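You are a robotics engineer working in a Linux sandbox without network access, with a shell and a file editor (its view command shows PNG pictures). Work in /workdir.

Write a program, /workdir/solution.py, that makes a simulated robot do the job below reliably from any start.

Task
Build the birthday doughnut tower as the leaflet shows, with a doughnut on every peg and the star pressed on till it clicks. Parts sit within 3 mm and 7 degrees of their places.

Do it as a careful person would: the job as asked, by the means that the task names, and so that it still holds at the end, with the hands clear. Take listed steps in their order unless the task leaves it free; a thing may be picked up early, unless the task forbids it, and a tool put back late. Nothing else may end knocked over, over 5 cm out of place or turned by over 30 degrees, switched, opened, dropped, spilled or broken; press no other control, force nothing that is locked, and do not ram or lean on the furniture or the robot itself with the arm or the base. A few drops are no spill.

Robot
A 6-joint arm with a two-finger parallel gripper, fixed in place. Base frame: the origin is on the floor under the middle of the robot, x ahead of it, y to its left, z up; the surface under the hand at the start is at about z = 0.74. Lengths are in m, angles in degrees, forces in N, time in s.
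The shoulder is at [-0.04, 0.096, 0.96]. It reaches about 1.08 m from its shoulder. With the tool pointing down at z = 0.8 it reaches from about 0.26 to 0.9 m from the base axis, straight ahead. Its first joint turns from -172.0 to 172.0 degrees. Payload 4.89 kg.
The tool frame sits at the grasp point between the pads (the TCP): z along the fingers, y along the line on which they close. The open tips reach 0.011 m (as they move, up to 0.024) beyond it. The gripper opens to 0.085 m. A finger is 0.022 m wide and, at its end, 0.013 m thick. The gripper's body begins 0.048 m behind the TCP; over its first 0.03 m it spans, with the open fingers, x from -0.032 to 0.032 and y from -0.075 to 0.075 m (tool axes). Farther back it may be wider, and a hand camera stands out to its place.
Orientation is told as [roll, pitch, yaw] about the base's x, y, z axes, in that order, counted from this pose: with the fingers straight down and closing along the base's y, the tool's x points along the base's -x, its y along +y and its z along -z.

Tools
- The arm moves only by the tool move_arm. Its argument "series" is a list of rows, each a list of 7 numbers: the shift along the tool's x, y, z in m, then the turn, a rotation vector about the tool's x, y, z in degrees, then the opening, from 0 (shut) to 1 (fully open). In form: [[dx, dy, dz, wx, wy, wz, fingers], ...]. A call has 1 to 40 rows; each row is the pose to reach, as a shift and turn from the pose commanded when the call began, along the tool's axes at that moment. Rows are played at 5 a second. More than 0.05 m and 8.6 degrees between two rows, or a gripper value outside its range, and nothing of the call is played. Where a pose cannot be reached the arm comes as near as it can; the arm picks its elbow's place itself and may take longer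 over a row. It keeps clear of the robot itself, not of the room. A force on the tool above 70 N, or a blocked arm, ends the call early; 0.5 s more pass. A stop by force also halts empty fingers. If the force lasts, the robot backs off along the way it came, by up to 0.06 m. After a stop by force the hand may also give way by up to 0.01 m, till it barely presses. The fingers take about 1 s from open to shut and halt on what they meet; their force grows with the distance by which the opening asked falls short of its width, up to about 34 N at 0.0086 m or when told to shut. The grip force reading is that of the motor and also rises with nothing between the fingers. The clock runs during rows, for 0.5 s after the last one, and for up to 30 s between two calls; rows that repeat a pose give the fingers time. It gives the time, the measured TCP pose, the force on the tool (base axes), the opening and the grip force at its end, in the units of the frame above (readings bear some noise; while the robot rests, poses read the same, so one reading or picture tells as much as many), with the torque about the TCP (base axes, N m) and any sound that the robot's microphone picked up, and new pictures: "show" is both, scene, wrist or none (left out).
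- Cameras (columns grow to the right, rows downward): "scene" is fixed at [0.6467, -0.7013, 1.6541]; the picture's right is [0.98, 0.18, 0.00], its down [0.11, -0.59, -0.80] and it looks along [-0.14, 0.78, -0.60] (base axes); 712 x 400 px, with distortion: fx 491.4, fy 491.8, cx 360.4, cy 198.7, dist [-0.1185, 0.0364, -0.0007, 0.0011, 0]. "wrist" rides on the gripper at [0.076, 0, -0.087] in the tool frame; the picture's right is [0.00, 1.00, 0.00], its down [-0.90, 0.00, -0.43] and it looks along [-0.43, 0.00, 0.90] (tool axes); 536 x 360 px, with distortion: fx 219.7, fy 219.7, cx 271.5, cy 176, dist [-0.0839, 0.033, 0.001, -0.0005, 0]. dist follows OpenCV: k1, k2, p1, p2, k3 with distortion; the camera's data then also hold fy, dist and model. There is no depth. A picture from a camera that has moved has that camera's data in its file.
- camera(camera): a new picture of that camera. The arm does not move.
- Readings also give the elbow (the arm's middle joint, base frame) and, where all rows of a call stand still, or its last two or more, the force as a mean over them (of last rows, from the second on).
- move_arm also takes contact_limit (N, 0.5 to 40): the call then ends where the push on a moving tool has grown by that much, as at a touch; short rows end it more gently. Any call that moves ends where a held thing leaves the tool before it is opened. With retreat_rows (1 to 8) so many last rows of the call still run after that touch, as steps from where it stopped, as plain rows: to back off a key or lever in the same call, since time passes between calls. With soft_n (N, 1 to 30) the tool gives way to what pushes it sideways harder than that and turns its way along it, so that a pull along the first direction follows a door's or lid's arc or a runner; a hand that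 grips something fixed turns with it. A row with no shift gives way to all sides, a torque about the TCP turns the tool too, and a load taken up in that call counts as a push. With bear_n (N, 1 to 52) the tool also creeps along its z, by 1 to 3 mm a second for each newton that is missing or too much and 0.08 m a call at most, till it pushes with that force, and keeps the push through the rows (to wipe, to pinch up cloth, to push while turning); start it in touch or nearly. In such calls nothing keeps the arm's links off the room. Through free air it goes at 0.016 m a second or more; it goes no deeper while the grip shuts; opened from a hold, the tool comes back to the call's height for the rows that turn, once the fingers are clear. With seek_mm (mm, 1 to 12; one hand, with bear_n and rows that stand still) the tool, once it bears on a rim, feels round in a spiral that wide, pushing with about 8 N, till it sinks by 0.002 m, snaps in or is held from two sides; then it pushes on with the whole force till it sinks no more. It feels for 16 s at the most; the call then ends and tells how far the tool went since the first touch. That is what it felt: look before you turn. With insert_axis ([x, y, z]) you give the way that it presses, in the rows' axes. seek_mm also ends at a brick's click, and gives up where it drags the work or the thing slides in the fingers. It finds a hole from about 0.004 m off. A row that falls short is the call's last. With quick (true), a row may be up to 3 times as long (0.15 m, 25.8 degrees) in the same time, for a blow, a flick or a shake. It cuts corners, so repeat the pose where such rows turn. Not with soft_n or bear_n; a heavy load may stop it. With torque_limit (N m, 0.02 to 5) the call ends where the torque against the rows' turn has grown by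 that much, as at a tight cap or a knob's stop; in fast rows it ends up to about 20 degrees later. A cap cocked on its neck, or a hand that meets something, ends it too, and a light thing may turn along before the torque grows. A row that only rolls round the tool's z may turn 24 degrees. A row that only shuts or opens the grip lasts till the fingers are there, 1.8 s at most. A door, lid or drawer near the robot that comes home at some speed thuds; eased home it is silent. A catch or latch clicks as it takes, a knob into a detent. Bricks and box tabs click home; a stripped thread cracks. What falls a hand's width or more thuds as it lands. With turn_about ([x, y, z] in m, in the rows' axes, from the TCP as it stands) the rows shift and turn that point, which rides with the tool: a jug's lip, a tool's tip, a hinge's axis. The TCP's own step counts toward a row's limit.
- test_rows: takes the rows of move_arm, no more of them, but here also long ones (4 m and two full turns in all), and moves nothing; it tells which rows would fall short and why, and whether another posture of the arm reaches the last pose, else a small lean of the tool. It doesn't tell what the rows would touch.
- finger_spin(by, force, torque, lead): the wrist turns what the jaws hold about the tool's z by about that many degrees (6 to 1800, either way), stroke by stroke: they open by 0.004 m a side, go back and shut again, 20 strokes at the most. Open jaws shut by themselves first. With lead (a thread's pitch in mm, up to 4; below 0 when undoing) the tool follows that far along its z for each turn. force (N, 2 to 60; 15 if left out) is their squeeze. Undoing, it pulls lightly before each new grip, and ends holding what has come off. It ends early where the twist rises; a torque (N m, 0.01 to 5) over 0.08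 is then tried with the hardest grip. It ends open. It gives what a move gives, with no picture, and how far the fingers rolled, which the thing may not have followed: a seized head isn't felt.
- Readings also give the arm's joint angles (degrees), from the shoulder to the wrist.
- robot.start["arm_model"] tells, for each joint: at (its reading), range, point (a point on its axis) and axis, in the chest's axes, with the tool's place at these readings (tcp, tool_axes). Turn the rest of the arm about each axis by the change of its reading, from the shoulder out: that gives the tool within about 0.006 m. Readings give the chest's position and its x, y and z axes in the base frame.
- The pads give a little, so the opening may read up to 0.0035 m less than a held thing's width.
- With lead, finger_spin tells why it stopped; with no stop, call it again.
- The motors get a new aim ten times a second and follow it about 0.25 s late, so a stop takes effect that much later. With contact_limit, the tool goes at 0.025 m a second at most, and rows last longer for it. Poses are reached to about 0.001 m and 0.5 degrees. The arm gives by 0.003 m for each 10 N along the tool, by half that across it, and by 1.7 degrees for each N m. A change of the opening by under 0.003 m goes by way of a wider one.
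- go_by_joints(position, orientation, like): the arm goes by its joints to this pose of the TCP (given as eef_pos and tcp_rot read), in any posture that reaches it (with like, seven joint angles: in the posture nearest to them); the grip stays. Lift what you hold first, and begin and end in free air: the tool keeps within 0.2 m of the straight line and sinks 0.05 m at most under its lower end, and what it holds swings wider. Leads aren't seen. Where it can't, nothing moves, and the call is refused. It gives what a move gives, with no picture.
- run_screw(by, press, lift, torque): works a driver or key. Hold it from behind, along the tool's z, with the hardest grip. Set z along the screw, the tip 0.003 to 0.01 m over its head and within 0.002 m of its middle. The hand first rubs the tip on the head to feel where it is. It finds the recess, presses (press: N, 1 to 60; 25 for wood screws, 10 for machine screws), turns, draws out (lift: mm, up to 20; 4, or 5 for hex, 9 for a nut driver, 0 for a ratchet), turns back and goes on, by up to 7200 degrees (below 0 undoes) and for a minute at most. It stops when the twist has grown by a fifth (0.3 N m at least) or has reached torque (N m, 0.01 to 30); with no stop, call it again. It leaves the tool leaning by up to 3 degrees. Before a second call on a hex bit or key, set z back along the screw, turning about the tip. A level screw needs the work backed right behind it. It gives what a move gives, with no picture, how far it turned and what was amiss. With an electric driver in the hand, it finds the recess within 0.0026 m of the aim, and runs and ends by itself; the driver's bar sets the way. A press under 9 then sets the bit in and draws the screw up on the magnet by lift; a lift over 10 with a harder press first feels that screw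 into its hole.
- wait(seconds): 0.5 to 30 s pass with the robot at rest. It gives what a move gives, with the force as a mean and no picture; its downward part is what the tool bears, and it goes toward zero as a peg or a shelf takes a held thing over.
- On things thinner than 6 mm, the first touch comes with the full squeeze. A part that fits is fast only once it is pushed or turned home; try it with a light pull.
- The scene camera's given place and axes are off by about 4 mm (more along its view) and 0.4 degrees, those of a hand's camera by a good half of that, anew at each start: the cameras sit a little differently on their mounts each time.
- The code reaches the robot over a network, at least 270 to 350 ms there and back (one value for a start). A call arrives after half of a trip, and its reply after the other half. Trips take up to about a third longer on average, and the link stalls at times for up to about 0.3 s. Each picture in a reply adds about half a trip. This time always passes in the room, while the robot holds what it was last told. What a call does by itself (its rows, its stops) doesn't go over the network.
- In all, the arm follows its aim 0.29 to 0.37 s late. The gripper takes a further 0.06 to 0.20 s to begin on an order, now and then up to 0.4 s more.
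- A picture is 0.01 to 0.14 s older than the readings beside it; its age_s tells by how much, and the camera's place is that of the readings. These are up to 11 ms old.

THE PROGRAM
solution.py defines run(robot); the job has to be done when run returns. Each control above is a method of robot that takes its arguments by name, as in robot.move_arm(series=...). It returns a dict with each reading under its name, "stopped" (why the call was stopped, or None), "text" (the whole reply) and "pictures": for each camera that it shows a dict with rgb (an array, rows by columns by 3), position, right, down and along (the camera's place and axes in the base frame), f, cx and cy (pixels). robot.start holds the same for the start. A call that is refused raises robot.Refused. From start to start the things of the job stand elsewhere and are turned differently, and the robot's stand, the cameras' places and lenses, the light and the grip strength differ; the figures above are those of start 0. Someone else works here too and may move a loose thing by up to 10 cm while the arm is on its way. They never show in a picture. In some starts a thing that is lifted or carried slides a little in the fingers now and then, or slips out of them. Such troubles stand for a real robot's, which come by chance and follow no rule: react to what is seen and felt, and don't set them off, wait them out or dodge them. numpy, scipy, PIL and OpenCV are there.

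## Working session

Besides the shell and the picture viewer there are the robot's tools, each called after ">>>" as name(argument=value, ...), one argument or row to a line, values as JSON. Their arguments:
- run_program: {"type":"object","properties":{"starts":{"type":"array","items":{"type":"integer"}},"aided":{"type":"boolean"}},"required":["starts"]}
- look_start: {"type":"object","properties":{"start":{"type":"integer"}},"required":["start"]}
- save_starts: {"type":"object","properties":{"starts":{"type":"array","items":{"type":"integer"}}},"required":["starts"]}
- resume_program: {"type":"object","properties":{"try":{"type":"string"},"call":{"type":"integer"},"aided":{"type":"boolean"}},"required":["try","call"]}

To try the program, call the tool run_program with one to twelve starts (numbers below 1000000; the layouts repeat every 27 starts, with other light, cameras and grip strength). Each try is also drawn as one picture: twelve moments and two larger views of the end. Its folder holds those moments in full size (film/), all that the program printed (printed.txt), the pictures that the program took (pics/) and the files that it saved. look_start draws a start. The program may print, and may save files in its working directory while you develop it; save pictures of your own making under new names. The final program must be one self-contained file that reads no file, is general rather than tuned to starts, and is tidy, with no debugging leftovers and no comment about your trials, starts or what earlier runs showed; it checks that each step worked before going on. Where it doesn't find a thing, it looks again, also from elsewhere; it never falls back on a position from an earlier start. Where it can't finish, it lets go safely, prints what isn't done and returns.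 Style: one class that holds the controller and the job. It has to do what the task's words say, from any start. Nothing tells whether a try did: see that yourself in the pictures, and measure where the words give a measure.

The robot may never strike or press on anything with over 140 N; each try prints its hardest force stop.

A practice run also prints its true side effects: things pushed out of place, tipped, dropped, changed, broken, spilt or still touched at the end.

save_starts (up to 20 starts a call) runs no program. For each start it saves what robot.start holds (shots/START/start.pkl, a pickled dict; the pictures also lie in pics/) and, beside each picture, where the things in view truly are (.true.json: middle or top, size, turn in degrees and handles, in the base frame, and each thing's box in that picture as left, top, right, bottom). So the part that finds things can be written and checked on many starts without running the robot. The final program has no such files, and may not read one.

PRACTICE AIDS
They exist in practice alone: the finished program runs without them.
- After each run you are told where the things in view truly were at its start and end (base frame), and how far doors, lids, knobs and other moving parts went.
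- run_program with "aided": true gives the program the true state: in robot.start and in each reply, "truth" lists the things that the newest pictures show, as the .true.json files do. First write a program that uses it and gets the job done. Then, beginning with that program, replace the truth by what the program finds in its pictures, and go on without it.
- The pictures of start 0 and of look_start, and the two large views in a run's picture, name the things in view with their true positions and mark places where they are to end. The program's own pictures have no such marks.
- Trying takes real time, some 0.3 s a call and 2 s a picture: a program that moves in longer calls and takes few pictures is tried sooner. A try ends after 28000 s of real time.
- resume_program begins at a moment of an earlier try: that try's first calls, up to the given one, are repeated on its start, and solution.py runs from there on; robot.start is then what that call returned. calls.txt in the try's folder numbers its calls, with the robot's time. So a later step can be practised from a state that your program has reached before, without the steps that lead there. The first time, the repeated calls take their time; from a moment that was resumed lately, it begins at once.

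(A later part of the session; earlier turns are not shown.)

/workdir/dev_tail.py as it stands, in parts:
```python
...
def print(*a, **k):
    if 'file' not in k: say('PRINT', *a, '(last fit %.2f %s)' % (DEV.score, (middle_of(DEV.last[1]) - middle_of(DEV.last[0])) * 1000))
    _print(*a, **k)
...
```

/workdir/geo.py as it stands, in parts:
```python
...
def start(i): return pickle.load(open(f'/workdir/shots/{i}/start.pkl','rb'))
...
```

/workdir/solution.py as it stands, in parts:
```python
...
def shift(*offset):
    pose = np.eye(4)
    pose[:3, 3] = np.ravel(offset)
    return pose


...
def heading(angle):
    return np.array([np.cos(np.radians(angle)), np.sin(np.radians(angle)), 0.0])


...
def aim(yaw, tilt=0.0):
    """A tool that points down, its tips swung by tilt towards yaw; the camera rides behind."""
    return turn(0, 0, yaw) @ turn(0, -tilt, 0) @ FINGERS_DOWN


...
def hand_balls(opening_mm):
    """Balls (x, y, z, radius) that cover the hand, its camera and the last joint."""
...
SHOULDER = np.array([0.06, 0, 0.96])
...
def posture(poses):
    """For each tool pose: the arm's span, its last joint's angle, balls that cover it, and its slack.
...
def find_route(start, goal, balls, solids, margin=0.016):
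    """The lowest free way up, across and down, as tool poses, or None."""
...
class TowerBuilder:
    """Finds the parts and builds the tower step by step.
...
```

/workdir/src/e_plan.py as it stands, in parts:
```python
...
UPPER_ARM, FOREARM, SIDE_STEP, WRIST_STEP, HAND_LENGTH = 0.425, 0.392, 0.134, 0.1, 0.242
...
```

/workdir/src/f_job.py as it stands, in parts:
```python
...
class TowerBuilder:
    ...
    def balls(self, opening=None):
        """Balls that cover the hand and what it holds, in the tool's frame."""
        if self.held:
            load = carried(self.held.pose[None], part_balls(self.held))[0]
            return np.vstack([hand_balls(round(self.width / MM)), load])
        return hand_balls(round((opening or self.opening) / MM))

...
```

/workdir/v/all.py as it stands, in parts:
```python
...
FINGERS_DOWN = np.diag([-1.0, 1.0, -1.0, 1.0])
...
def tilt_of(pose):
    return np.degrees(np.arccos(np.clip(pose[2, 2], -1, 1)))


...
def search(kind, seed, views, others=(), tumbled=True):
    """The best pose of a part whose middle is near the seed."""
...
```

```bash
cd /workdir && cat runs/010_start8/dev.txt | head -20; cat runs/010_start8/calls.txt | head; python - <<'E'
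import pickle,sys
from types import SimpleNamespace
d=pickle.load(open('runs/010_start8/dev.pkl','rb')) if __import__('os').path.exists('runs/010_start8/dev.pkl') else None
if d:
  for k,v in d['log'].items():
    print(k,v['text'][:900]); print(v.get('args'))
E
grep -l test_rows *.py | head
```

```text
  3     5    0 Traceback (most recent call last):
  File "solution.py", line 1473, in build
    self.learn_room()
    ~~~~~~~~~~~~~~~^^
  File "solution.py", line 1520, in g
    r = f(self, *a, **k)
  File "solution.py", line 1055, in learn_room
    views = self.survey()
  File "solution.py", line 1048, in survey
    self.travel(station, FULL_OPENING)
    ~~~~~~~~~~~^^^^^^^^^^^^^^^^^^^^^^^
  File "solution.py", line 1019, in travel
    self.play(route, opening)
    ~~~~~~~~~^^^^^^^^^^^^^^^^
  File "solution.py", line 987, in play
    raise RuntimeError(f'the arm was stopped: {stopped}')
RuntimeError: the arm was stopped: out of reach, approached as far as the arm can

During handling of the above exception, another exception occurred:

1 1.3 s move_arm
2 3.8 s move_arm
3 5.2 s move_arm
0 t: 0.0
eef_pos: [0.0841, 0.4498, 1.0807]
tcp_rot: [0.0, 0.0, 0.0]
wrist_force: [0.5, 0.9, 0.2]
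ft_torque: [-0.01, -0.01, 0.03]
width: 0.0854
grip_force: 0.1
joint angles: [69.6, -7.8, 0.0, 106.3, 98.5, 90.0, 69.6]
elbow: [0.032, -0.0513, 1.3831]
chest position: [-0.0001, -0.0, 0.9599]
chest axes: [[1.0, 0.0, 0.0], [0.0, 1.0, 0.0], [0.0, 0.0, 1.0]]
None
1 t: 1.3
eef_pos: [0.0841, 0.4498, 1.0807]
tcp_rot: [0.0, 0.0, 0.0]
wrist_force: [-0.7, 0.2, 0.7]
mean force: [-0.28, -0.15, -0.11]
ft_torque: [-0.04, 0.01, -0.01]
width: 0.0854
grip_force: 0.1
joint angles: [69.6, -7.8, 0.0, 106.3, 98.5, 90.0, 69.6]
elbow: [0.032, -0.0513, 1.3831]
joints allow a turn about the tool's z of: [100.0, -240.0]
chest position: [-0.0001, -0.0, 0.9599]
chest axes: [[1.0, 0.0, 0.0], [0.0, 1.0, 0.0], [0.0, 0.0, 1.0]]
{'series': [[0.0, 0.0, 0.0, 0.0, 0.0, 0.0, 1.0], [0.0, 0.0, 0.0, 0.0, 0.0, 0.0, 1.0]]}
2 t: 3.8
eef_pos: [0.17, 0.3802, 1.0798]
tcp_rot: [0.1, 0.1, 0.9]
wrist_force: [0.3, -0.2, 0.7]
ft_torque: [0.02, -0.02, -0.01]
width: 0.0854
grip_force: 0.1
joint angles: [54.0, -16.0, 0.0, 112.8, 96.8, 89.9, 53.1]
elbow: [-0.0113, -0.0885, 1.3694]
out of reach, approached as far as the arm can: row 6 (row 6: the arm would meet the robot's body; short by 0.006 m and 0.0 degrees)
joints allow a turn about the tool's z of: [120.0, -220.0]
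chest position: [-0.0001, -0.0, 0.9599]
chest axes: [[1.0, 0.0, 0.0], [0.0, 1.0, 0.0], [0.0, 0.0, 1.0]]
{'series': [[0.0, 0.0, 0.0, 0.0, 0.0, 0.0, 1.0], [0.0, 0.0, 0.0, 0.0, 0.0, 0.0, 1.0], [-0.022450965591259434, -0.018385409716873524, 3.181818181818841e-05, 0.0, 0.0, -0.22727272727272732, 1.0], [-0.04490193118251888, -0.03677081943374705, 6.363636363637681e-05, 0.0, 0.0, -0.45454545454545464, 1.0], [-0.0673528967737783, -0.05515622915062057, 9.545454545456522e-05, 0.0, 0.0, -0.6818181818181819, 1.0], [-0.08980386236503775, -0.07354163886749415, 0.00012727272727275363, 0.0, 0.0, -0.9090909090909092, 1.0], [-0.11225482795629717, -0.09192704858436768, 0.00015909090909094203, 0.0, 0.0, -1.1363636363636365, 1.0], [-0.13470579354755657, -0.1103124583012412, 0.00019090909090913044, 0.0, 0.0, -1.3636363636363633, 1.0], [-0.15715675913881605, -0.12869786801811472, 0.00022272727272731885, 0.0, 0.0, -1.5909090909090908, 1.0], [-0.17960772473007547, -0.1470832777349883, 0.00025454545454550725, 0.0, 0.0, -1.818181818181818, 1.0], [-0.20205869032133494, -0.16546868745186183, 0.00028636363636369566, 0.0, 0.0, -2.045454545454545, 1.0], [-0.22450965591259436, -0.18385409716873535, 0.00031818181818188407, 0.0, 0.0, -2.272727272727273, 1.0], [-0.24696062150385378, -0.20223950688560888, 0.00034999999999985043, 0.0, 0.0, -2.5, 1.0], [-0.2694115870951132, -0.2206249166024824, 0.00038181818181803884, 0.0, 0.0, -2.727272727272727, 1.0], [-0.2918625526863727, -0.23901032631935595, 0.00041363636363622724, 0.0, 0.0, -2.9545454545454546, 1.0], [-0.3143135182776321, -0.25739573603622945, 0.00044545454545441565, 0.0, 0.0, -3.1818181818181817, 1.0], [-0.3367644838688915, -0.275781145753103, 0.00047727272727260406, 0.0, 0.0, -3.409090909090909, 1.0], [-0.359215449460151, -0.29416655546997655, 0.0005090909090907925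, 0.0, 0.0, -3.6363636363636367, 1.0], [-0.3816664150514104, -0.3125519651868501, 0.0005409090909089809, 0.0, 0.0, -3.8636363636363638, 1.0], [-0.4041173806426699, -0.33093737490372366, 0.0005727272727271693, 0.0, 0.0, -4.090909090909091, 1.0], [-0.4265683462339293, -0.3493227846205972, 0.0006045454545453577, 0.0, 0.0, -4.318181818181819, 1.0], [-0.44901931182518867, -0.36770819433747065, 0.0006363636363635461, 0.0, 0.0, -4.545454545454546, 1.0], [-0.47147027741644815, -0.38609360405434423, 0.0006681818181817345, 0.0, 0.0, -4.772727272727273, 1.0], [-0.4939212430077076, -0.40447901377121775, 0.0006999999999999229, 0.0, 0.0, -4.999999999999999, 1.0], [-0.4939212430077076, -0.40447901377121775, 0.0006999999999999229, 0.0, 0.0, -4.999999999999999, 1.0], [-0.4939212430077076, -0.40447901377121775, 0.0006999999999999229, 0.0, 0.0, -4.999999999999999, 1.0]]}
3 t: 5.2
eef_pos: [0.17, 0.3801, 1.082]
tcp_rot: [0.1, 0.1, 1.0]
wrist_force: [0.8, 0.6, 0.0]
ft_torque: [0.01, 0.0, 0.01]
width: 0.0854
grip_force: 0.1
joint angles: [54.0, -16.0, 0.0, 112.5, 96.5, 89.9, 53.0]
elbow: [-0.0122, -0.0913, 1.3664]
out of reach, approached as far as the arm can: row 1 (row 1: the arm would meet the robot's body; short by 0.013 m and 0.0 degrees)
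joints allow a turn about the tool's z of: [120.0, -220.0]
chest position: [-0.0001, -0.0, 0.9599]
chest axes: [[1.0, 0.0, 0.0], [0.0, 1.0, 0.0], [0.0, 0.0, 1.0]]
{'series': [[2.6267191906764742e-05, 2.6267151899572738e-05, -0.015049954155125, 9.376409987543606e-14, -9.401879274971051e-14, 2.9816370248817293e-16, 1.0], [5.2534383813529484e-05, 5.2534303799089965e-05, -0.03009990831024978, 9.376409987543606e-14, -9.401879274971051e-14, 2.9816370248817293e-16, 1.0], [7.880157572032198e-05, 7.88014556986627e-05, -0.04514986246537456, 9.376409987543606e-14, -9.401879274971051e-14, 2.9816370248817293e-16, 1.0], [0.00010506876762708672, 0.00010506860759823544, -0.060199816620499336, 9.376409987543606e-14, -9.401879274971051e-14, 2.9816370248817293e-16, 1.0], [0.00010506876762708672, 0.00010506860759823544, -0.060199816620499336, 1.8635627360495875e-17, -4.1630332596538967e-22, 9.986809130911343e-17, 1.0]]}
```

View /workdir/start0/pics/000_scene.png

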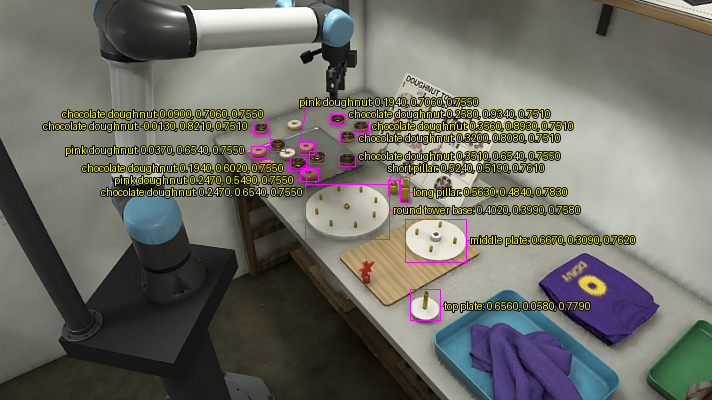

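```bash
cd /workdir && cat > exp_tail.py <<'E'

import pickle
def run(robot):
    b = TowerBuilder(robot); out=[]
    def test(poses):
        steps = np.linalg.inv(b.command) @ np.array(poses)
        rows = np.c_[steps[:, :3, 3], Rotation.from_matrix(steps[:, :3, :3]).as_rotvec(degrees=True), np.ones(len(steps))]
        try: r = robot.test_rows(series=rows.tolist())
        except robot.Refused as e: r = {'text': 'REF '+str(e)}
        out.append((np.array(poses), r)); return r
    for z in (0.85, 1.08):
        for bear in range(-20, 121, 14):
            at = lambda r, be=bear, z=z: shift(SHOULDER[0], 0, z) @ shift(r*heading(be)) @ aim(be)
            lead = [at(.58, be, 1.08) for be in np.linspace(55, bear, 4)]
            r = test(lead + [at(r) for r in np.linspace(.55, .2, 36)])
    print(out[0][1]); print(out[5][1]['text'])
    rng = np.random.default_rng(0); n = 0
    while n < 110:
        be = rng.uniform(-10, 100)
        g = shift(SHOULDER[0], 0, rng.uniform(.76, 1.0)) @ shift(rng.uniform(.36, .9)*heading(be)) @ aim(rng.uniform(0, 360), rng.choice([30, 45, 60, 75, 90, -30, -45,-60,-90]))
        if posture(g[None]).slack[0] <= 0: continue
        rt = find_route(b.command, g, hand_balls(85)[:1]*0+[0,0,-.2,0], [])
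        if rt is None: continue
        rt = rt[np.unique(np.linspace(0, len(rt)-1, 24).round().astype(int))]
        test(rt); n += 1
    pickle.dump(out, open('tests.pkl', 'wb'))
E
cat src/[a-f]_*.py exp_tail.py > solution.py
```

```text
(no output)
```

>>> run_program(
  starts=[0,8],
)

```text
start 0: the program ran to its end; ended at 45 s after 132 calls; force stops 0; side effects: none; picture: runs/011_start0/film.png
truly, at the start (base frame, m): round tower base middle [0.402, 0.399, 0.758], turned 50.0 degrees; long pillar middle [0.563, 0.484, 0.783], turned -82.0 degrees; middle plate middle [0.667, 0.309, 0.762], turned -145.0 degrees; short pillar middle [0.524, 0.519, 0.761], turned 168.0 degrees; top plate middle [0.656, 0.058, 0.779], turned -118.0 degrees; chocolate doughnut middle [-0.013, 0.821, 0.751], turned 104.0 degrees; chocolate doughnut middle [0.194, 0.602, 0.755], turned 93.0 degrees; chocolate doughnut middle [0.356, 0.893, 0.751], turned 59.0 degrees; chocolate doughnut middle [0.351, 0.654, 0.755], turned -150.0 degrees; chocolate doughnut middle [0.32, 0.808, 0.751], turned -118.0 degrees; chocolate doughnut middle [0.258, 0.934, 0.751], turned -56.0 degrees; chocolate doughnut middle [0.09, 0.706, 0.755], turned -13.0 degrees; chocolate doughnut middle [0.247, 0.654, 0.755], turned -55.0 degrees; pink doughnut middle [0.037, 0.654, 0.755], turned 135.0 degrees; pink doughnut middle [0.247, 0.549, 0.755], turned 146.0 degrees; pink doughnut middle [0.194, 0.706, 0.755], turned -108.0 degrees
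truly, at the end (base frame, m): round tower base middle [0.402, 0.399, 0.758], turned 50.0 degrees; long pillar middle [0.563, 0.484, 0.783], turned -82.0 degrees; middle plate middle [0.667, 0.309, 0.762], turned -145.0 degrees; short pillar middle [0.524, 0.519, 0.761], turned 168.0 degrees; top plate middle [0.656, 0.058, 0.779], turned -118.0 degrees; chocolate doughnut middle [-0.013, 0.821, 0.751], turned 104.0 degrees; chocolate doughnut middle [0.194, 0.602, 0.755], turned 93.0 degrees; chocolate doughnut middle [0.356, 0.893, 0.751], turned 59.0 degrees; chocolate doughnut middle [0.351, 0.654, 0.755], turned -150.0 degrees; chocolate doughnut middle [0.32, 0.808, 0.751], turned -118.0 degrees; chocolate doughnut middle [0.258, 0.934, 0.751], turned -56.0 degrees; chocolate doughnut middle [0.09, 0.706, 0.755], turned -13.0 degrees; chocolate doughnut middle [0.247, 0.654, 0.755], turned -55.0 degrees; pink doughnut middle [0.037, 0.654, 0.755], turned 135.0 degrees; pink doughnut middle [0.247, 0.549, 0.755], turned 146.0 degrees; pink doughnut middle [0.194, 0.706, 0.755], turned -108.0 degrees
{'stopped': None, 'text': "would fall short: row 37, 38, 39, 40 (row 37: the arm would meet the robot's body; short by 0.004 m and 0.0 degrees; no clear posture reaches the last pose from here; it does with the tool turned by [-6.0, 14.0, 0.0] degrees about the base axes)", 'would fall short': "row 37, 38, 39, 40 (row 37: the arm would meet the robot's body; short by 0.004 m and 0.0 degrees; no clear posture reaches the last pose from here; it does with the tool turned by [-6.0, 14.0, 0.0] degrees about the base axes)", 'pictures': {}}
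would fall short: row 37, 38, 39, 40 (row 37: the arm would meet the robot's body; short by 0.005 m and 0.0 degrees; no clear posture reaches the last pose from here; it does with the tool turned by [-15.0, -1.0, 0.0] degrees about the base axes)

start 8: the program ran to its end; ended at 48 s after 132 calls; force stops 0; side effects: none; picture: runs/011_start8/film.png
truly, at the start (base frame, m): round tower base middle [0.59, 0.409, 0.758], turned -48.0 degrees; long pillar middle [0.749, 0.189, 0.792], turned -99.0 degrees; middle plate middle [0.91, 0.267, 0.762], turned -133.0 degrees; short pillar middle [0.669, 0.238, 0.77], turned 144.0 degrees; top plate middle [0.861, 0.053, 0.779], turned 157.0 degrees; chocolate doughnut middle [0.304, 0.911, 0.751], turned 143.0 degrees; chocolate doughnut middle [0.612, 0.794, 0.751], turned -46.0 degrees; chocolate doughnut middle [0.354, 0.759, 0.755], turned -161.0 degrees; chocolate doughnut middle [0.564, 0.654, 0.755], turned -150.0 degrees; chocolate doughnut middle [0.407, 0.497, 0.755], turned -66.0 degrees; chocolate doughnut middle [0.407, 0.811, 0.755], turned 51.0 degrees; chocolate doughnut middle [0.221, 0.77, 0.751], turned -53.0 degrees; chocolate doughnut middle [0.459, 0.654, 0.755], turned -55.0 degrees; pink doughnut middle [0.25, 0.654, 0.755], turned 135.0 degrees; pink doughnut middle [0.459, 0.549, 0.755], turned 146.0 degrees; pink doughnut middle [0.407, 0.706, 0.755], turned -108.0 degrees
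truly, at the end (base frame, m): round tower base middle [0.59, 0.409, 0.758], turned -48.0 degrees; long pillar middle [0.749, 0.189, 0.792], turned -99.0 degrees; middle plate middle [0.91, 0.267, 0.762], turned -133.0 degrees; short pillar middle [0.669, 0.238, 0.77], turned 144.0 degrees; top plate middle [0.861, 0.053, 0.779], turned 157.0 degrees; chocolate doughnut middle [0.304, 0.911, 0.751], turned 143.0 degrees; chocolate doughnut middle [0.612, 0.794, 0.751], turned -46.0 degrees; chocolate doughnut middle [0.354, 0.759, 0.755], turned -161.0 degrees; chocolate doughnut middle [0.564, 0.654, 0.755], turned -150.0 degrees; chocolate doughnut middle [0.407, 0.497, 0.755], turned -66.0 degrees; chocolate doughnut middle [0.407, 0.811, 0.755], turned 51.0 degrees; chocolate doughnut middle [0.221, 0.77, 0.751], turned -53.0 degrees; chocolate doughnut middle [0.459, 0.654, 0.755], turned -55.0 degrees; pink doughnut middle [0.25, 0.654, 0.755], turned 135.0 degrees; pink doughnut middle [0.459, 0.549, 0.755], turned 146.0 degrees; pink doughnut middle [0.407, 0.706, 0.755], turned -108.0 degrees
{'stopped': None, 'text': "would fall short: row 37, 38, 39, 40 (row 37: the arm would meet the robot's body; short by 0.004 m and 0.0 degrees; no clear posture reaches the last pose from here; it does with the tool turned by [-6.0, 14.0, 0.0] degrees about the base axes)", 'would fall short': "row 37, 38, 39, 40 (row 37: the arm would meet the robot's body; short by 0.004 m and 0.0 degrees; no clear posture reaches the last pose from here; it does with the tool turned by [-6.0, 14.0, 0.0] degrees about the base axes)", 'pictures': {}}
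would fall short: row 37, 38, 39, 40 (row 37: the arm would meet the robot's body; short by 0.004 m and 0.0 degrees; no clear posture reaches the last pose from here; it does with the tool turned by [-15.0, -1.0, 0.0] degrees about the base axes)
```

```bash
cd /workdir && cat > t15.py <<'E'
from lib import *
import re
def joints(p):
    a=posture(p[None]); c=a.balls[0,:,:3]-SHOULDER
    wrist=c[0]; side=(c[1]-c[3])/SIDE_STEP; elbow=c[8]
    fw=np.array([side[1],-side[0],0])
    return np.degrees(np.arctan2(fw[1],fw[0])), np.degrees(np.arctan2(elbow@fw,elbow[2])), np.hypot(*wrist[:2]), a.span[0], a.slack[0], a.roll[0],c[-1]+SHOULDER
for s in (0,8):
  out=pickle.load(open(f'runs/011_start{s}/tests.pkl','rb'))
  for i,(P,r) in enumerate(out):
    m=re.search(r'\(row (\d+): ([^;]*);([^;)]*)',r['text'])
    if s==8 and i>=22 and not m: continue
    if m:
        k=int(m[1])-1; j=joints(P[k]); print(s,i,k,len(P),m[2][-22:],m[3][9:],P[k][:3,3],'tilt %.0f J1 %.0f J2 %.0f r %.3f span %.2f slack %.2f roll %.0f'%(180-tilt_of(P[k]),*j[:6]))
    elif i<22 or i==22: print(s,i,r['text'][:80])
E
python t15.py
```

```text
0 0 36 40  meet the robot's body  0.004 m and 0.0 degrees [ 0.28 -0.08  0.85] tilt 0 J1 -56 J2 -34 r 0.230 span 0.16 slack -1.64 roll -36
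0 1 36 40  meet the robot's body  0.005 m and 0.0 degrees [ 0.29 -0.02  0.85] tilt 0 J1 -42 J2 -34 r 0.230 span 0.16 slack -1.64 roll -36
0 2 36 40  meet the robot's body  0.004 m and 0.0 degrees [0.29 0.03 0.85] tilt 0 J1 -28 J2 -34 r 0.230 span 0.16 slack -1.64 roll -36
0 3 36 40  meet the robot's body  0.005 m and 0.0 degrees [0.27 0.09 0.85] tilt 0 J1 -14 J2 -34 r 0.230 span 0.16 slack -1.64 roll -36
0 4 36 40  meet the robot's body  0.005 m and 0.0 degrees [0.25 0.14 0.85] tilt 0 J1 0 J2 -34 r 0.230 span 0.16 slack -1.64 roll -36
0 5 36 40  meet the robot's body  0.005 m and 0.0 degrees [0.21 0.18 0.85] tilt 0 J1 14 J2 -34 r 0.230 span 0.16 slack -1.64 roll -36
0 6 34 40  meet the robot's body  0.007 m and 0.0 degrees [0.17 0.22 0.85] tilt 0 J1 32 J2 -27 r 0.250 span 0.17 slack -1.35 roll -32
0 7 31 40  meet the robot's body  0.01 m and 0.0 degrees [0.12 0.27 0.85] tilt 0 J1 49 J2 -19 r 0.280 span 0.20 slack -0.87 roll -29
0 8 31 40  meet the robot's body  0.012 m and 0.0 degrees [0.05 0.28 0.85] tilt 0 J1 63 J2 -19 r 0.280 span 0.20 slack -0.87 roll -29
0 9 29 40  meet the robot's body  0.007 m and 0.0 degrees [-0.02  0.29  0.85] tilt 0 J1 79 J2 -15 r 0.300 span 0.21 slack -0.52 roll -27
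0 10 27 40  meet the robot's body  0.011 m and 0.0 degrees [-0.1   0.28  0.85] tilt 0 J1 95 J2 -11 r 0.320 span 0.23 slack -0.16 roll -25
0 11 every row is in reach
0 12 every row is in reach
0 13 every row is in reach
0 14 every row is in reach
0 15 every row is in reach
0 16 every row is in reach
0 17 21 40  meet the robot's body  0.006 m and 0.0 degrees [0.23 0.34 1.08] tilt 0 J1 43 J2 -18 r 0.380 span 0.44 slack 1.00 roll -21
0 18 20 40  meet the robot's body  0.008 m and 0.0 degrees [0.14 0.38 1.08] tilt 0 J1 58 J2 -17 r 0.390 span 0.45 slack 1.00 roll -20
0 19 21 40  meet the robot's body  0.012 m and 0.0 degrees [0.05 0.38 1.08] tilt 0 J1 71 J2 -18 r 0.380 span 0.44 slack 1.00 roll -21
0 20 17 40  meet the robot's body  0.01 m and 0.0 degrees [-0.06  0.4   1.08] tilt 0 J1 87 J2 -12 r 0.420 span 0.47 slack 1.00 roll -19
0 21 13 40  meet the robot's body  0.004 m and 0.0 degrees [-0.17  0.4   1.08] tilt 0 J1 103 J2 -6 r 0.460 span 0.50 slack 1.00 roll -17
0 22 21 24 (1 is at the shoulder)  0.006 m and 69.0 degrees [0.07 0.74 0.91] tilt 57 J1 95 J2 46 r 0.746 span 0.64 slack 0.48 roll -92
0 23 21 24 (1 is at the shoulder)  0.004 m and 50.0 degrees [0.34 0.77 0.81] tilt 29 J1 55 J2 68 r 0.883 span 0.79 slack 0.56 roll -139
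0 25 17 24 (1 is at the shoulder)  0.005 m and 74.0 degrees [0.06 0.66 0.96] tilt 34 J1 90 J2 27 r 0.652 span 0.57 slack 1.00 roll -100
0 59 19 24 (1 is at the shoulder)  0.01 m and 0.0 degrees [0.41 0.45 0.87] tilt 90 J1 48 J2 62 r 0.370 span 0.39 slack 1.00 roll 0
0 76 20 24 (1 is at the shoulder)  0.027 m and 290.0 degrees [0.01 0.85 0.94] tilt 28 J1 92 J2 56 r 0.851 span 0.76 slack 1.00 roll -99
0 80 21 24 (1 is at the shoulder)  0.003 m and 58.0 degrees [0.36 0.69 0.91] tilt 29 J1 64 J2 38 r 0.708 span 0.61 slack 1.00 roll -121
0 96 18 24 (1 is at the shoulder)  0.006 m and 77.0 degrees [0.1  0.56 0.9 ] tilt 25 J1 83 J2 19 r 0.560 span 0.47 slack 1.00 roll -99
0 115 21 24 (1 is at the shoulder)  0.003 m and 42.0 degrees [0.19 0.42 0.97] tilt 44 J1 40 J2 9 r 0.512 span 0.48 slack 0.66 roll -150
8 0 36 40  meet the robot's body  0.004 m and 0.0 degrees [ 0.28 -0.08  0.85] tilt 0 J1 -56 J2 -34 r 0.230 span 0.16 slack -1.64 roll -36
8 1 36 40  meet the robot's body  0.004 m and 0.0 degrees [ 0.29 -0.02  0.85] tilt 0 J1 -42 J2 -34 r 0.230 span 0.16 slack -1.64 roll -36
8 2 36 40  meet the robot's body  0.004 m and 0.0 degrees [0.29 0.03 0.85] tilt 0 J1 -28 J2 -34 r 0.230 span 0.16 slack -1.64 roll -36
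8 3 36 40  meet the robot's body  0.004 m and 0.0 degrees [0.27 0.09 0.85] tilt 0 J1 -14 J2 -34 r 0.230 span 0.16 slack -1.64 roll -36
8 4 36 40  meet the robot's body  0.004 m and 0.0 degrees [0.25 0.14 0.85] tilt 0 J1 0 J2 -34 r 0.230 span 0.16 slack -1.64 roll -36
8 5 36 40  meet the robot's body  0.004 m and 0.0 degrees [0.21 0.18 0.85] tilt 0 J1 14 J2 -34 r 0.230 span 0.16 slack -1.64 roll -36
8 6 34 40  meet the robot's body  0.01 m and 0.0 degrees [0.17 0.22 0.85] tilt 0 J1 32 J2 -27 r 0.250 span 0.17 slack -1.35 roll -32
8 7 31 40  meet the robot's body  0.009 m and 0.0 degrees [0.12 0.27 0.85] tilt 0 J1 49 J2 -19 r 0.280 span 0.20 slack -0.87 roll -29
8 8 31 40  meet the robot's body  0.011 m and 0.0 degrees [0.05 0.28 0.85] tilt 0 J1 63 J2 -19 r 0.280 span 0.20 slack -0.87 roll -29
8 9 29 40  meet the robot's body  0.006 m and 0.0 degrees [-0.02  0.29  0.85] tilt 0 J1 79 J2 -15 r 0.300 span 0.21 slack -0.52 roll -27
8 10 27 40  meet the robot's body  0.011 m and 0.0 degrees [-0.1   0.28  0.85] tilt 0 J1 95 J2 -11 r 0.320 span 0.23 slack -0.16 roll -25
8 11 every row is in reach
8 12 every row is in reach
8 13 every row is in reach
8 14 every row is in reach
8 15 every row is in reach
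8 16 every row is in reach
8 17 21 40  meet the robot's body  0.006 m and 0.0 degrees [0.23 0.34 1.08] tilt 0 J1 43 J2 -18 r 0.380 span 0.44 slack 1.00 roll -21
8 18 20 40  meet the robot's body  0.007 m and 0.0 degrees [0.14 0.38 1.08] tilt 0 J1 58 J2 -17 r 0.390 span 0.45 slack 1.00 roll -20
8 19 21 40  meet the robot's body  0.011 m and 0.0 degrees [0.05 0.38 1.08] tilt 0 J1 71 J2 -18 r 0.380 span 0.44 slack 1.00 roll -21
8 20 17 40  meet the robot's body  0.009 m and 0.0 degrees [-0.06  0.4   1.08] tilt 0 J1 87 J2 -12 r 0.420 span 0.47 slack 1.00 roll -19
8 21 14 40  meet the robot's body  0.012 m and 0.0 degrees [-0.16  0.39  1.08] tilt 0 J1 103 J2 -8 r 0.450 span 0.49 slack 1.00 roll -17
8 22 21 24 (1 is at the shoulder)  0.004 m and 71.0 degrees [0.06 0.74 0.91] tilt 57 J1 96 J2 46 r 0.747 span 0.64 slack 0.47 roll -90
8 23 21 24 (1 is at the shoulder)  0.004 m and 50.0 degrees [0.33 0.77 0.81] tilt 29 J1 55 J2 66 r 0.878 span 0.78 slack 0.69 roll -138
8 25 17 24 (1 is at the shoulder)  0.004 m and 81.0 degrees [-0.01  0.64  0.96] tilt 34 J1 96 J2 27 r 0.656 span 0.58 slack 1.00 roll -93
8 59 19 24 (1 is at the shoulder)  0.008 m and 0.0 degrees [0.41 0.45 0.87] tilt 90 J1 48 J2 62 r 0.370 span 0.39 slack 1.00 roll 0
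8 65 5 24  meet the robot's body  0.003 m and 1.0 degrees [0.15 0.38 1.05] tilt 6 J1 53 J2 -16 r 0.389 span 0.42 slack 1.00 roll 73
8 71 6 24  meet the robot's body  0.014 m and 1.0 degrees [0.24 0.35 1.03] tilt 8 J1 47 J2 -17 r 0.378 span 0.40 slack 1.00 roll 49
8 76 20 24 (1 is at the shoulder)  0.023 m and 287.0 degrees [-0.02  0.85  0.94] tilt 28 J1 94 J2 56 r 0.851 span 0.77 slack 1.00 roll -97
8 80 21 24 (1 is at the shoulder)  0.004 m and 59.0 degrees [0.36 0.69 0.91] tilt 29 J1 64 J2 38 r 0.704 span 0.61 slack 1.00 roll -121
8 96 18 24 (1 is at the shoulder)  0.004 m and 83.0 degrees [0.05 0.55 0.9 ] tilt 25 J1 88 J2 19 r 0.557 span 0.47 slack 1.00 roll -93
8 110 4 24  meet the robot's body  0.028 m and 6.0 degrees [0.16 0.37 1.05] tilt 7 J1 50 J2 -18 r 0.376 span 0.42 slack 1.00 roll 74
8 115 9 24  meet the robot's body  0.003 m and 4.0 degrees [0.12 0.44 1.04] tilt 17 J1 63 J2 -17 r 0.369 span 0.37 slack 1.00 roll -9
8 117 6 24  meet the robot's body  0.012 m and 2.0 degrees [0.23 0.38 1.05] tilt 14 J1 51 J2 -17 r 0.378 span 0.40 slack 1.00 roll 29
8 127 4 24  meet the robot's body  0.017 m and 1.0 degrees [0.2  0.37 1.04] tilt 9 J1 54 J2 -17 r 0.381 span 0.40 slack 1.00 roll 53
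8 130 4 24  meet the robot's body  0.01 m and 2.0 degrees [0.16 0.37 1.06] tilt 11 J1 62 J2 -16 r 0.388 span 0.42 slack 1.00 roll 82
8 131 5 24  meet the robot's body  0.004 m and 0.0 degrees [0.21 0.38 1.04] tilt 13 J1 54 J2 -16 r 0.382 span 0.40 slack 1.00 roll 39
```

```bash
cd /workdir && python - <<'E'
from lib import *
out=pickle.load(open('runs/011_start0/tests.pkl','rb'))
for i in (22,59,115): print(out[i][1]['text'])
P=out[59][0]; print(P[19]); 
st=pickle.load(open('shots/0/start.pkl','rb')); 
for j in st['arm_model']['joints'] if isinstance(st['arm_model'],dict) and 'joints' in st['arm_model'] else [st['arm_model']]: print(j)
# wrist pitch joint
def j5(p):
    a=posture(p); c=a.balls[:,:,:3]; side=(c[:,1]-c[:,3])/SIDE_STEP; fore=(c[:,3]-c[:,8])/FOREARM; step=(c[:,0]-c[:,1])/WRIST_STEP
    return np.degrees(np.arctan2((np.cross(fore,step)*side).sum(1),(fore*step).sum(1)))
print(j5(P)); print(j5(np.array([shift(0.3609, 0.507, 1.0698)@FINGERS_DOWN])))
allj=[(j5(P).min().round(),j5(P).max().round()) for P,r in out[22:] if 'every' in r['text']]
print(np.min(allj),np.max(allj),sorted(a for a,b in allj)[:8],sorted(b for a,b in allj)[-8:])
E
```

```text
would fall short: row 22, 23, 24 (row 22: joint 6 at its end (1 is at the shoulder); short by 0.006 m and 69.0 degrees; another posture of the arm reaches the last pose)
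would fall short: row 20, 21, 22, 23, 24 (row 20: joint 4 at its end (1 is at the shoulder); short by 0.01 m and 0.0 degrees; no clear posture reaches the last pose from here; it does with the tool turned by [0.0, 0.0, -15.0] degrees about the base axes)
would fall short: row 22, 23, 24 (row 22: joint 6 at its end (1 is at the shoulder); short by 0.003 m and 42.0 degrees; another posture of the arm reaches the last pose)
[[-0.   -0.45  0.89  0.41]
 [-0.    0.89  0.45  0.45]
 [-1.   -0.   -0.    0.87]
 [ 0.    0.    0.    1.  ]]
{'at': [46.17, 11.83, 0.0, 87.58, 99.42, 90.01, 46.16], 'range': [[-170.0, 170.0], [-95.0, 112.0], [0.0, 0.0], [2.0, 164.0], [-66.0, 273.0], [-170.0, 170.0], [-175.0, 175.0]], 'point': [[0.06, 0.0, 0.0], [-0.0396, 0.0956, 0.0], [-0.0396, 0.0956, 0.0], [0.1153, 0.0677, 0.416], [0.3831, 0.3467, 0.3519], [0.2915, 0.4346, 0.3519], [0.3608, 0.5068, 0.2519]], 'axis': [[0.0, 0.0, 1.0], [-0.7214, 0.6925, 0.0], [0.0, 0.0, 0.0], [-0.7214, 0.6925, 0.0], [0.7214, -0.6925, 0.0], [-0.6925, -0.7214, -0.0001], [0.0002, -0.0001, -1.0]], 'slides': [False, False, False, False, False, False, False], 'tcp': [0.3608, 0.5068, 0.1098], 'tool_axes': [[-1.0, -0.0003, -0.0002], [-0.0003, 1.0, -0.0001], [0.0002, -0.0001, -1.0]]}
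[  -7.4    -3.35   -1.32    0.73   -5.71  -19.52  -27.    -43.5   -52.67  -73.13  -84.46 -108.87 -121.52 -146.08 -157.39 -177.07 -177.07  179.7   178.25
  175.65  174.52  172.55  171.71  170.33]
[-9.41]
-175.0 83.0 [np.float64(-175.0), np.float64(-164.0), np.float64(-154.0), np.float64(-152.0), np.float64(-152.0), np.float64(-134.0), np.float64(-133.0), np.float64(-131.0)] [np.float64(47.0), np.float64(49.0), np.float64(55.0), np.float64(57.0), np.float64(58.0), np.float64(74.0), np.float64(79.0), np.float64(83.0)]
```

```bash
cd /workdir && grep -n "plan chocolate\|plan pink\|grip w 5\|sits\|lower\|room" runs/010_start0/dev.txt | cut -c1-150 | sed -n 1,95p
```

```text
7: 25    74   33 room 6 mount [ 3.5 -1.4  3.7] [ 0.2 -0.2 -0.1] [401.2 399.8 740.4] 139.5 ERR [-0.8  0.8  0.4] tilt 0/0 yaw -0.5
16: 43   152   35   lower 3 N: 0.9 [0.1 0.8] [0.6, -0.5, 0.3]
17: 44   153   35   lower 15 N: 0.8 [0.2 0.9] [-2.7, -2.1, 13.1]
18: 48   160   35   sits True long pillar 0 [0.8 0.1 1.4] tilt 0 yaw 1.5 score 0.72 ERR [-1.4  1.2  2.2] tilt 0/0 yaw 1.1
21: 55   184   36   sits True long pillar 0 [ 0.5 -0.2  0.1] tilt 0 yaw -1.1 score 0.75 ERR [-1.   1.2  0.9] tilt 0/0 yaw -1.5
29: 62   206   36 plan chocolate [194.2 602.6 756.5] cost 0.0+0.1+0.0 w 55/71/64 tilts 0 0 tcp [ 0.   0.  24.7]
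31: 69   224   37   grip w 55.0 d [-0.3  0.5 -0.1] [-0.   0.8  0. ] score 0.81 ERR [-1. -0. -0.] tilt 1/1
32: 71   230   37   grip w 55.0 d [0.1 0.3 0.1] [-0.  -0.9  0. ] score 0.73 ERR [-1.6  0.8  0.1] tilt 1/1
34: 73   235   37   lower 3 N: -0.0 [ 0.9 -0.5] [0.4, -0.3, 0.7]
35: 77   242   37   sits True chocolate 2 [-0.6  0.3 -0.9] tilt 0 yaw -20.3 score 0.82 ERR [-0.3  1.5 -0.4] tilt 0/0
36: 77   242   37 plan chocolate [246.1 654.7 756.6] cost 0.0+0.1+0.0 w 55/71/64 tilts 0 0 tcp [ 0.   0.  24.7]
38: 84   259   37   grip w 55.5 d [-1.8  0.7 -0.7] [ 0.  -1.7 -0. ] score 0.83 ERR [-1.9  0.8  0.6] tilt 2/0
39: 86   267   37   grip w 55.5 d [ 0.6  0.1 -0.1] [-0. -0. -0.] score 0.68 ERR [-1.2  0.8  0.8] tilt 0/2
41: 88   272   37   lower 3 N: -0.7 [-0.7  0.6] [-0.8, 0.0, -0.5]
42: 92   278   37   sits True chocolate 4 [ 1.3  0.7 -0.7] tilt 0 yaw -20.7 score 0.76 ERR [ 0.4  1.3 -0.2] tilt 0/0
48: 98   300   38 plan chocolate [ 89.6 707.2 756.3] cost 0.0+0.4+0.0 w 55/66/64 tilts 0 0 tcp [ 0.   0.  24.7]
50:105   318   38   grip w 55.0 d [ 1.1  0.3 -1.1] [-0.   0.5  0. ] score 0.77 ERR [-1.2  0.6 -0.5] tilt 1/0
51:107   325   38   grip w 55.0 d [ 0.2  0.2 -0. ] [ 0.  -0.1  0. ] score 0.63 ERR [-1.2  0.9 -0.3] tilt 0/0
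53:109   330   38   lower 3 N: 0.3 [0.6 0.2] [0.0, 0.2, 1.2]
54:113   337   38   sits True chocolate 0 [ 0.4 -0.5 -0.4] tilt 0 yaw -11.4 score 0.76 ERR [-0.4  1.2  0.1] tilt 0/0
57:120   360   39 plan chocolate [351.  655.  756.1] cost 0.5+0.0+0.0 w 55/71/64 tilts 0 0 tcp [ 0.   0.  27.2]
59:127   378   39   grip w 55.7 d [ 0.5  0.7 -1.2] [0.  0.3 0. ] score 0.73 ERR [-0.4  0.7 -0.4] tilt 1/0
60:129   389   40   grip w 55.7 d [-0.4  0.3  0.7] [ 0.1 -0.3  0. ] score 0.67 ERR [-1.8  1.2  0.4] tilt 0/1
62:131   393   40   lower 3 N: -0.0 [0.6 0.4] [0.4, -0.1, 0.8]
63:135   400   40   sits True chocolate 3 [ 0.3 -0.   0.1] tilt 0 yaw -19.9 score 0.73 ERR [-0.1  0.8  0.6] tilt 0/0
67:142   421   41 plan chocolate [-13.9 821.7 752.4] cost 0.2+0.5+0.0 w 55/71/64 tilts 7 8 tcp [-1.7  0.  24.6]
69:149   441   43   grip w 55.1 d [ 0.5  0.1 -0.2] [-0.1  0.5  0. ] score 0.80 ERR [-0.5 -0.1  0.2] tilt 1/0
70:151   452   47   grip w 54.5 d [ 1.5  0.2 -0.9] [-0.   0.6  0. ] score 0.64 ERR [ 0.4  0.1 -1.7] tilt 1/0
72:153   456   47   lower 3 N: 1.4 [-0.2  0.6] [-0.1, 1.1, 0.0]
73:157   463   47   sits True chocolate 6 [ 0.5 -2.4 -1.1] tilt 0 yaw -21.4 score 0.77 ERR [ 0.2  1.5 -0.6] tilt 0/0
77:163   484   47 plan chocolate [320.  808.9 752.4] cost 0.0+0.0+0.0 w 55/71/64 tilts 0 0 tcp [ 0.   0.  24.7]
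79:170   504   47   grip w 55.2 d [-0.7  0.6  0. ] [0. 0. 0.] score 0.71 ERR [-1.9  0.7 -0.2] tilt 0/0
80:172   510   48   grip w 55.2 d [1.3 0.3 0. ] [0.  0.1 0. ] score 0.64 ERR [-0.2  1.2  0. ] tilt 0/1
82:174   515   48   lower 3 N: -0.2 [0.3 0.4] [-0.2, 0.2, 1.4]
83:178   521   48   sits True chocolate 7 [ 0.1 -0.8 -0.7] tilt 0 yaw -40.9 score 0.70 ERR [ 0.8  1.6 -0.2] tilt 0/0
84:178   521   48 plan chocolate [355.7 893.9 752.3] cost 1.0+0.1+0.3 w 55/71/64 tilts 15 15 tcp [-4.1  0.  26.7]
86:185   539   48   grip w 55.3 d [ 2.8  0.2 -2.6] [-0.   1.3  0. ] score 0.70 ERR [ 0.4  0.6 -1.6] tilt 1/0
87:187   547   48   grip w 55.3 d [-0.1  0.   0. ] [-0.1  0.4  0. ] score 0.73 ERR [-0.  -0.1 -2. ] tilt 1/1
89:189   552   48   lower 3 N: 1.7 [1. 1.] [-0.5, 0.5, 0.2]
90:193   558   49   sits True chocolate 1 [ 1.8 -2.5 -0.2] tilt 0 yaw -29.6 score 0.83 ERR [-0.7  1.   0.3] tilt 0/0
93:199   580   49 plan chocolate [256.8 934.9 752.6] cost 1.0+0.5+0.3 w 55/71/64 tilts 15 15 tcp [-4.1  0.  26.7]
95:206   601   49   grip w 54.7 d [ 1.3  0.2 -1.2] [-0.  -0.3 -0. ] score 0.72 ERR [-0.3  0.7 -1. ] tilt 0/0
96:208   609   50   grip w 54.7 d [-0.9 -0.1  0.6] [-0.  -0.1  0. ] score 0.80 ERR [-0.9  0.4 -0.3] tilt 0/0
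98:210   614   50   lower 3 N: 0.9 [0.1 0.4] [-0.8, 0.5, 0.6]
99:214   621   50   sits True chocolate 5 [ 0.9 -0.3  0.2] tilt 0 yaw -21.4 score 0.77 ERR [-1.1  1.4  0.7] tilt 0/0
102:221   640   50   sits True chocolate 2 [-0.1  0.7  1. ] tilt 0 yaw -19.7 score 0.75 ERR [-0.9  1.5  1.5] tilt 0/0
103:221   640   51   sits False chocolate 4 [1.7 1.6 1.1] tilt 0 yaw -18.4 score 0.74 ERR [-0.5  0.9  1.7] tilt 0/0
105:221   640   51   sits True chocolate 0 [ 0.4 -0.   0.9] tilt 0 yaw -9.0 score 0.73 ERR [-0.7  0.8  1.4] tilt 0/0
106:221   640   51   sits True chocolate 3 [0.8 0.4 0.8] tilt 0 yaw -21.0 score 0.75 ERR [-0.7  0.8  1.3] tilt 0/0
107:221   640   51   sits True chocolate 6 [ 0.8 -1.4  0.9] tilt 0 yaw -20.2 score 0.78 ERR [-0.7  1.   1.4] tilt 0/0
108:221   640   51   sits True chocolate 7 [ 0.4 -0.3  0.7] tilt 0 yaw -41.7 score 0.73 ERR [0.2 1.4 1.2] tilt 0/0
109:221   640   51   sits False chocolate 1 [ 1.2 -2.9  0.8] tilt 0 yaw -28.9 score 0.74 ERR [0.  0.9 1.3] tilt 0/0
111:221   640   51   sits True chocolate 5 [ 0.4 -0.3  0.8] tilt 0 yaw -19.4 score 0.79 ERR [-0.7  1.2  1.4] tilt 0/0
114:227   660   52   sits False chocolate 1 [ 1.1 -2.7  0.8] tilt 0 yaw -32.9 score 0.71 ERR [-0.1  0.6  1.3] tilt 0/0
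115:227   660   52 plan chocolate [321.9 361.6 768.7] cost 0.0+0.2+0.2 w 55/71/64 tilts 0 0 tcp [ 0.   0.  24.7]
117:234   678   52   grip w 55.3 d [0.2 0.5 0.1] [0.  1.3 0. ] score 0.75 ERR [-1.5  0.3 -0.8] tilt 1/0
118:236   682   52   grip w 55.3 d [ 0.3  0.1 -0. ] [-0.  -0.1  0. ] score 0.75 ERR [-1.1  1.1 -0.3] tilt 0/2
120:238   686   52   lower 3 N: 0.3 [ 0.  -0.7] [-0.1, -0.6, 0.2]
121:242   694   52   sits True chocolate 1 [ 0.2 -0.4 -0.9] tilt 0 yaw -39.9 score 0.80 ERR [-0.8  1.3 -0.4] tilt 0/0
124:248   714   53   sits True chocolate 4 [1.1 1.4 0.7] tilt 0 yaw -23.6 score 0.77 ERR [0.1 0.6 1.3] tilt 0/0
127:254   733   54   sits True chocolate 2 [-0.1  0.8  0.9] tilt 0 yaw -20.3 score 0.75 ERR [-1.   1.5  1.4] tilt 0/0
128:254   733   54   sits True chocolate 0 [0.3 0.1 0.9] tilt 0 yaw -8.1 score 0.72 ERR [-0.7  0.6  1.4] tilt 0/0
129:254   733   54   sits True chocolate 3 [0.8 0.5 0.6] tilt 0 yaw -19.7 score 0.75 ERR [-0.7  0.7  1.1] tilt 0/0
130:254   733   54   sits True chocolate 6 [ 0.7 -1.3  0.9] tilt 0 yaw -19.2 score 0.78 ERR [-0.7  0.9  1.4] tilt 0/0
131:254   733   54   sits True chocolate 7 [ 0.3 -0.2  0.7] tilt 0 yaw -39.6 score 0.74 ERR [0.3 1.3 1.2] tilt 0/0
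132:254   733   54   sits True chocolate 5 [ 0.3 -0.2  0.9] tilt 0 yaw -20.9 score 0.79 ERR [-0.7  1.1  1.4] tilt 0/0
133:254   733   55   sits True chocolate 1 [-0.4 -0.2  0.7] tilt 0 yaw -39.8 score 0.75 ERR [-0.5  0.8  1.2] tilt 0/0
134:254   733   55   sits False chocolate 4 [1.7 1.5 0.9] tilt 0 yaw -22.0 score 0.75 ERR [-0.5  0.9  1.4] tilt 0/0
138:260   754   55   sits True chocolate 4 [1.  1.3 0.8] tilt 0 yaw -21.9 score 0.76 ERR [0.2 0.7 1.3] tilt 0/0
141:266   772   56   sits True chocolate 2 [-0.3  0.9  0.7] tilt 0 yaw -20.4 score 0.75 ERR [-0.9  1.2  1.2] tilt 0/0
142:266   772   56   sits True chocolate 0 [0.3 0.2 0.8] tilt 0 yaw -8.7 score 0.73 ERR [-0.7  0.6  1.3] tilt 0/0
143:266   772   57   sits True chocolate 3 [0.5 0.5 0.5] tilt 0 yaw -18.8 score 0.75 ERR [-0.6  0.5  1. ] tilt 0/0
144:266   772   57   sits True chocolate 6 [ 0.7 -1.4  0.5] tilt 0 yaw -18.6 score 0.77 ERR [-0.6  0.9  1.1] tilt 0/0
145:266   772   57   sits True chocolate 7 [ 0.4 -0.2  0.6] tilt 0 yaw -39.4 score 0.74 ERR [0.2 1.3 1.2] tilt 0/0
146:266   772   57   sits True chocolate 5 [ 0.2 -0.3  0.6] tilt 0 yaw -21.4 score 0.79 ERR [-0.5  1.   1.1] tilt 0/0
147:266   772   57   sits True chocolate 1 [-0.5 -0.1  0.4] tilt 0 yaw -38.9 score 0.74 ERR [-0.5  0.6  0.9] tilt 0/0
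148:266   772   57   sits True chocolate 4 [1.5 1.6 0.8] tilt 0 yaw -19.9 score 0.74 ERR [-0.3  0.7  1.4] tilt 0/0
156:283   826   61   lower 3 N: 0.2 [ 0.2 -0.5] [-0.6, 1.1, 0.9]
157:284   828   61   lower 15 N: 0.1 [ 0.2 -0.5] [-1.1, 1.8, 6.6]
158:288   836   61   sits True middle plate 0 [-0.4  0.   0.2] tilt 0 yaw 0.3 score 0.86 ERR [-0.5  1.5  0.5] tilt 0/0 yaw -0.2
161:294   857   62   sits True middle plate 0 [-0.4  0.3  0.2] tilt 0 yaw 0.3 score 0.95 ERR [-0.6  1.3  0.6] tilt 0/0 yaw -0.1
162:294   857   62 plan pink [ 95.9 573.5 756.9] cost 0.0+0.0+0.0 w 55/71/64 tilts 0 0 tcp [ 0.   0.  24.7]
164:301   877   62   grip w 55.2 d [-1.7  0.9 -0.2] [-0.  -0.3  0. ] score 0.88 
165:303   883   63   grip w 55.2 d [-0.   0.1  0.3] [-0.  -0.8 -0. ] score 0.75 
167:305   888   63   lower 3 N: -0.1 [0.6 0.4] [0.1, -0.3, 1.3]
168:309   895   63   sits True pink 1 [ 0.1 -0.1 -0. ] tilt 0 yaw -11.7 score 0.85 
169:309   895   63 plan pink [246.  550.3 757.2] cost 0.0+0.1+0.0 w 55/71/64 tilts 0 0 tcp [ 0.   0.  24.7]
171:316   912   63   grip w 55.1 d [-0.2  0.5 -0. ] [0.  0.2 0. ] score 0.89 ERR [-1.2  1.2 -1.1] tilt 0/0
172:318   919   64   grip w 55.1 d [0.3 0.3 1.1] [-0.  -0.8  0. ] score 0.79 ERR [-0.4  0.5  0.6] tilt 1/0
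174:320   924   64   lower 3 N: -1.1 [0.4 0.4] [-0.1, -0.1, 0.6]
175:324   931   64   sits True pink 3 [ 0.5  0.7 -0.5] tilt 0 yaw -21.0 score 0.84 ERR [-0.2  1.   0. ] tilt 0/0
176:324   931   64 plan pink [ 37.1 655.  756.5] cost 0.0+0.5+0.1 w 55/71/64 tilts 0 0 tcp [ 0.   0.  24.7]
178:331   949   64   grip w 54.7 d [-1.   0.7  0.1] [-0.  -0.5  0. ] score 0.85 ERR [-1.   0.2 -0.7] tilt 1/0
179:333   956   64   grip w 54.7 d [-0.1  0.1 -0.1] [ 0.1 -0.1  0. ] score 0.83 ERR [-0.9  1.2 -0.6] tilt 0/0
181:335   961   64   lower 3 N: -0.4 [-0.1  0.7] [-0.2, 1.0, 0.5]
```

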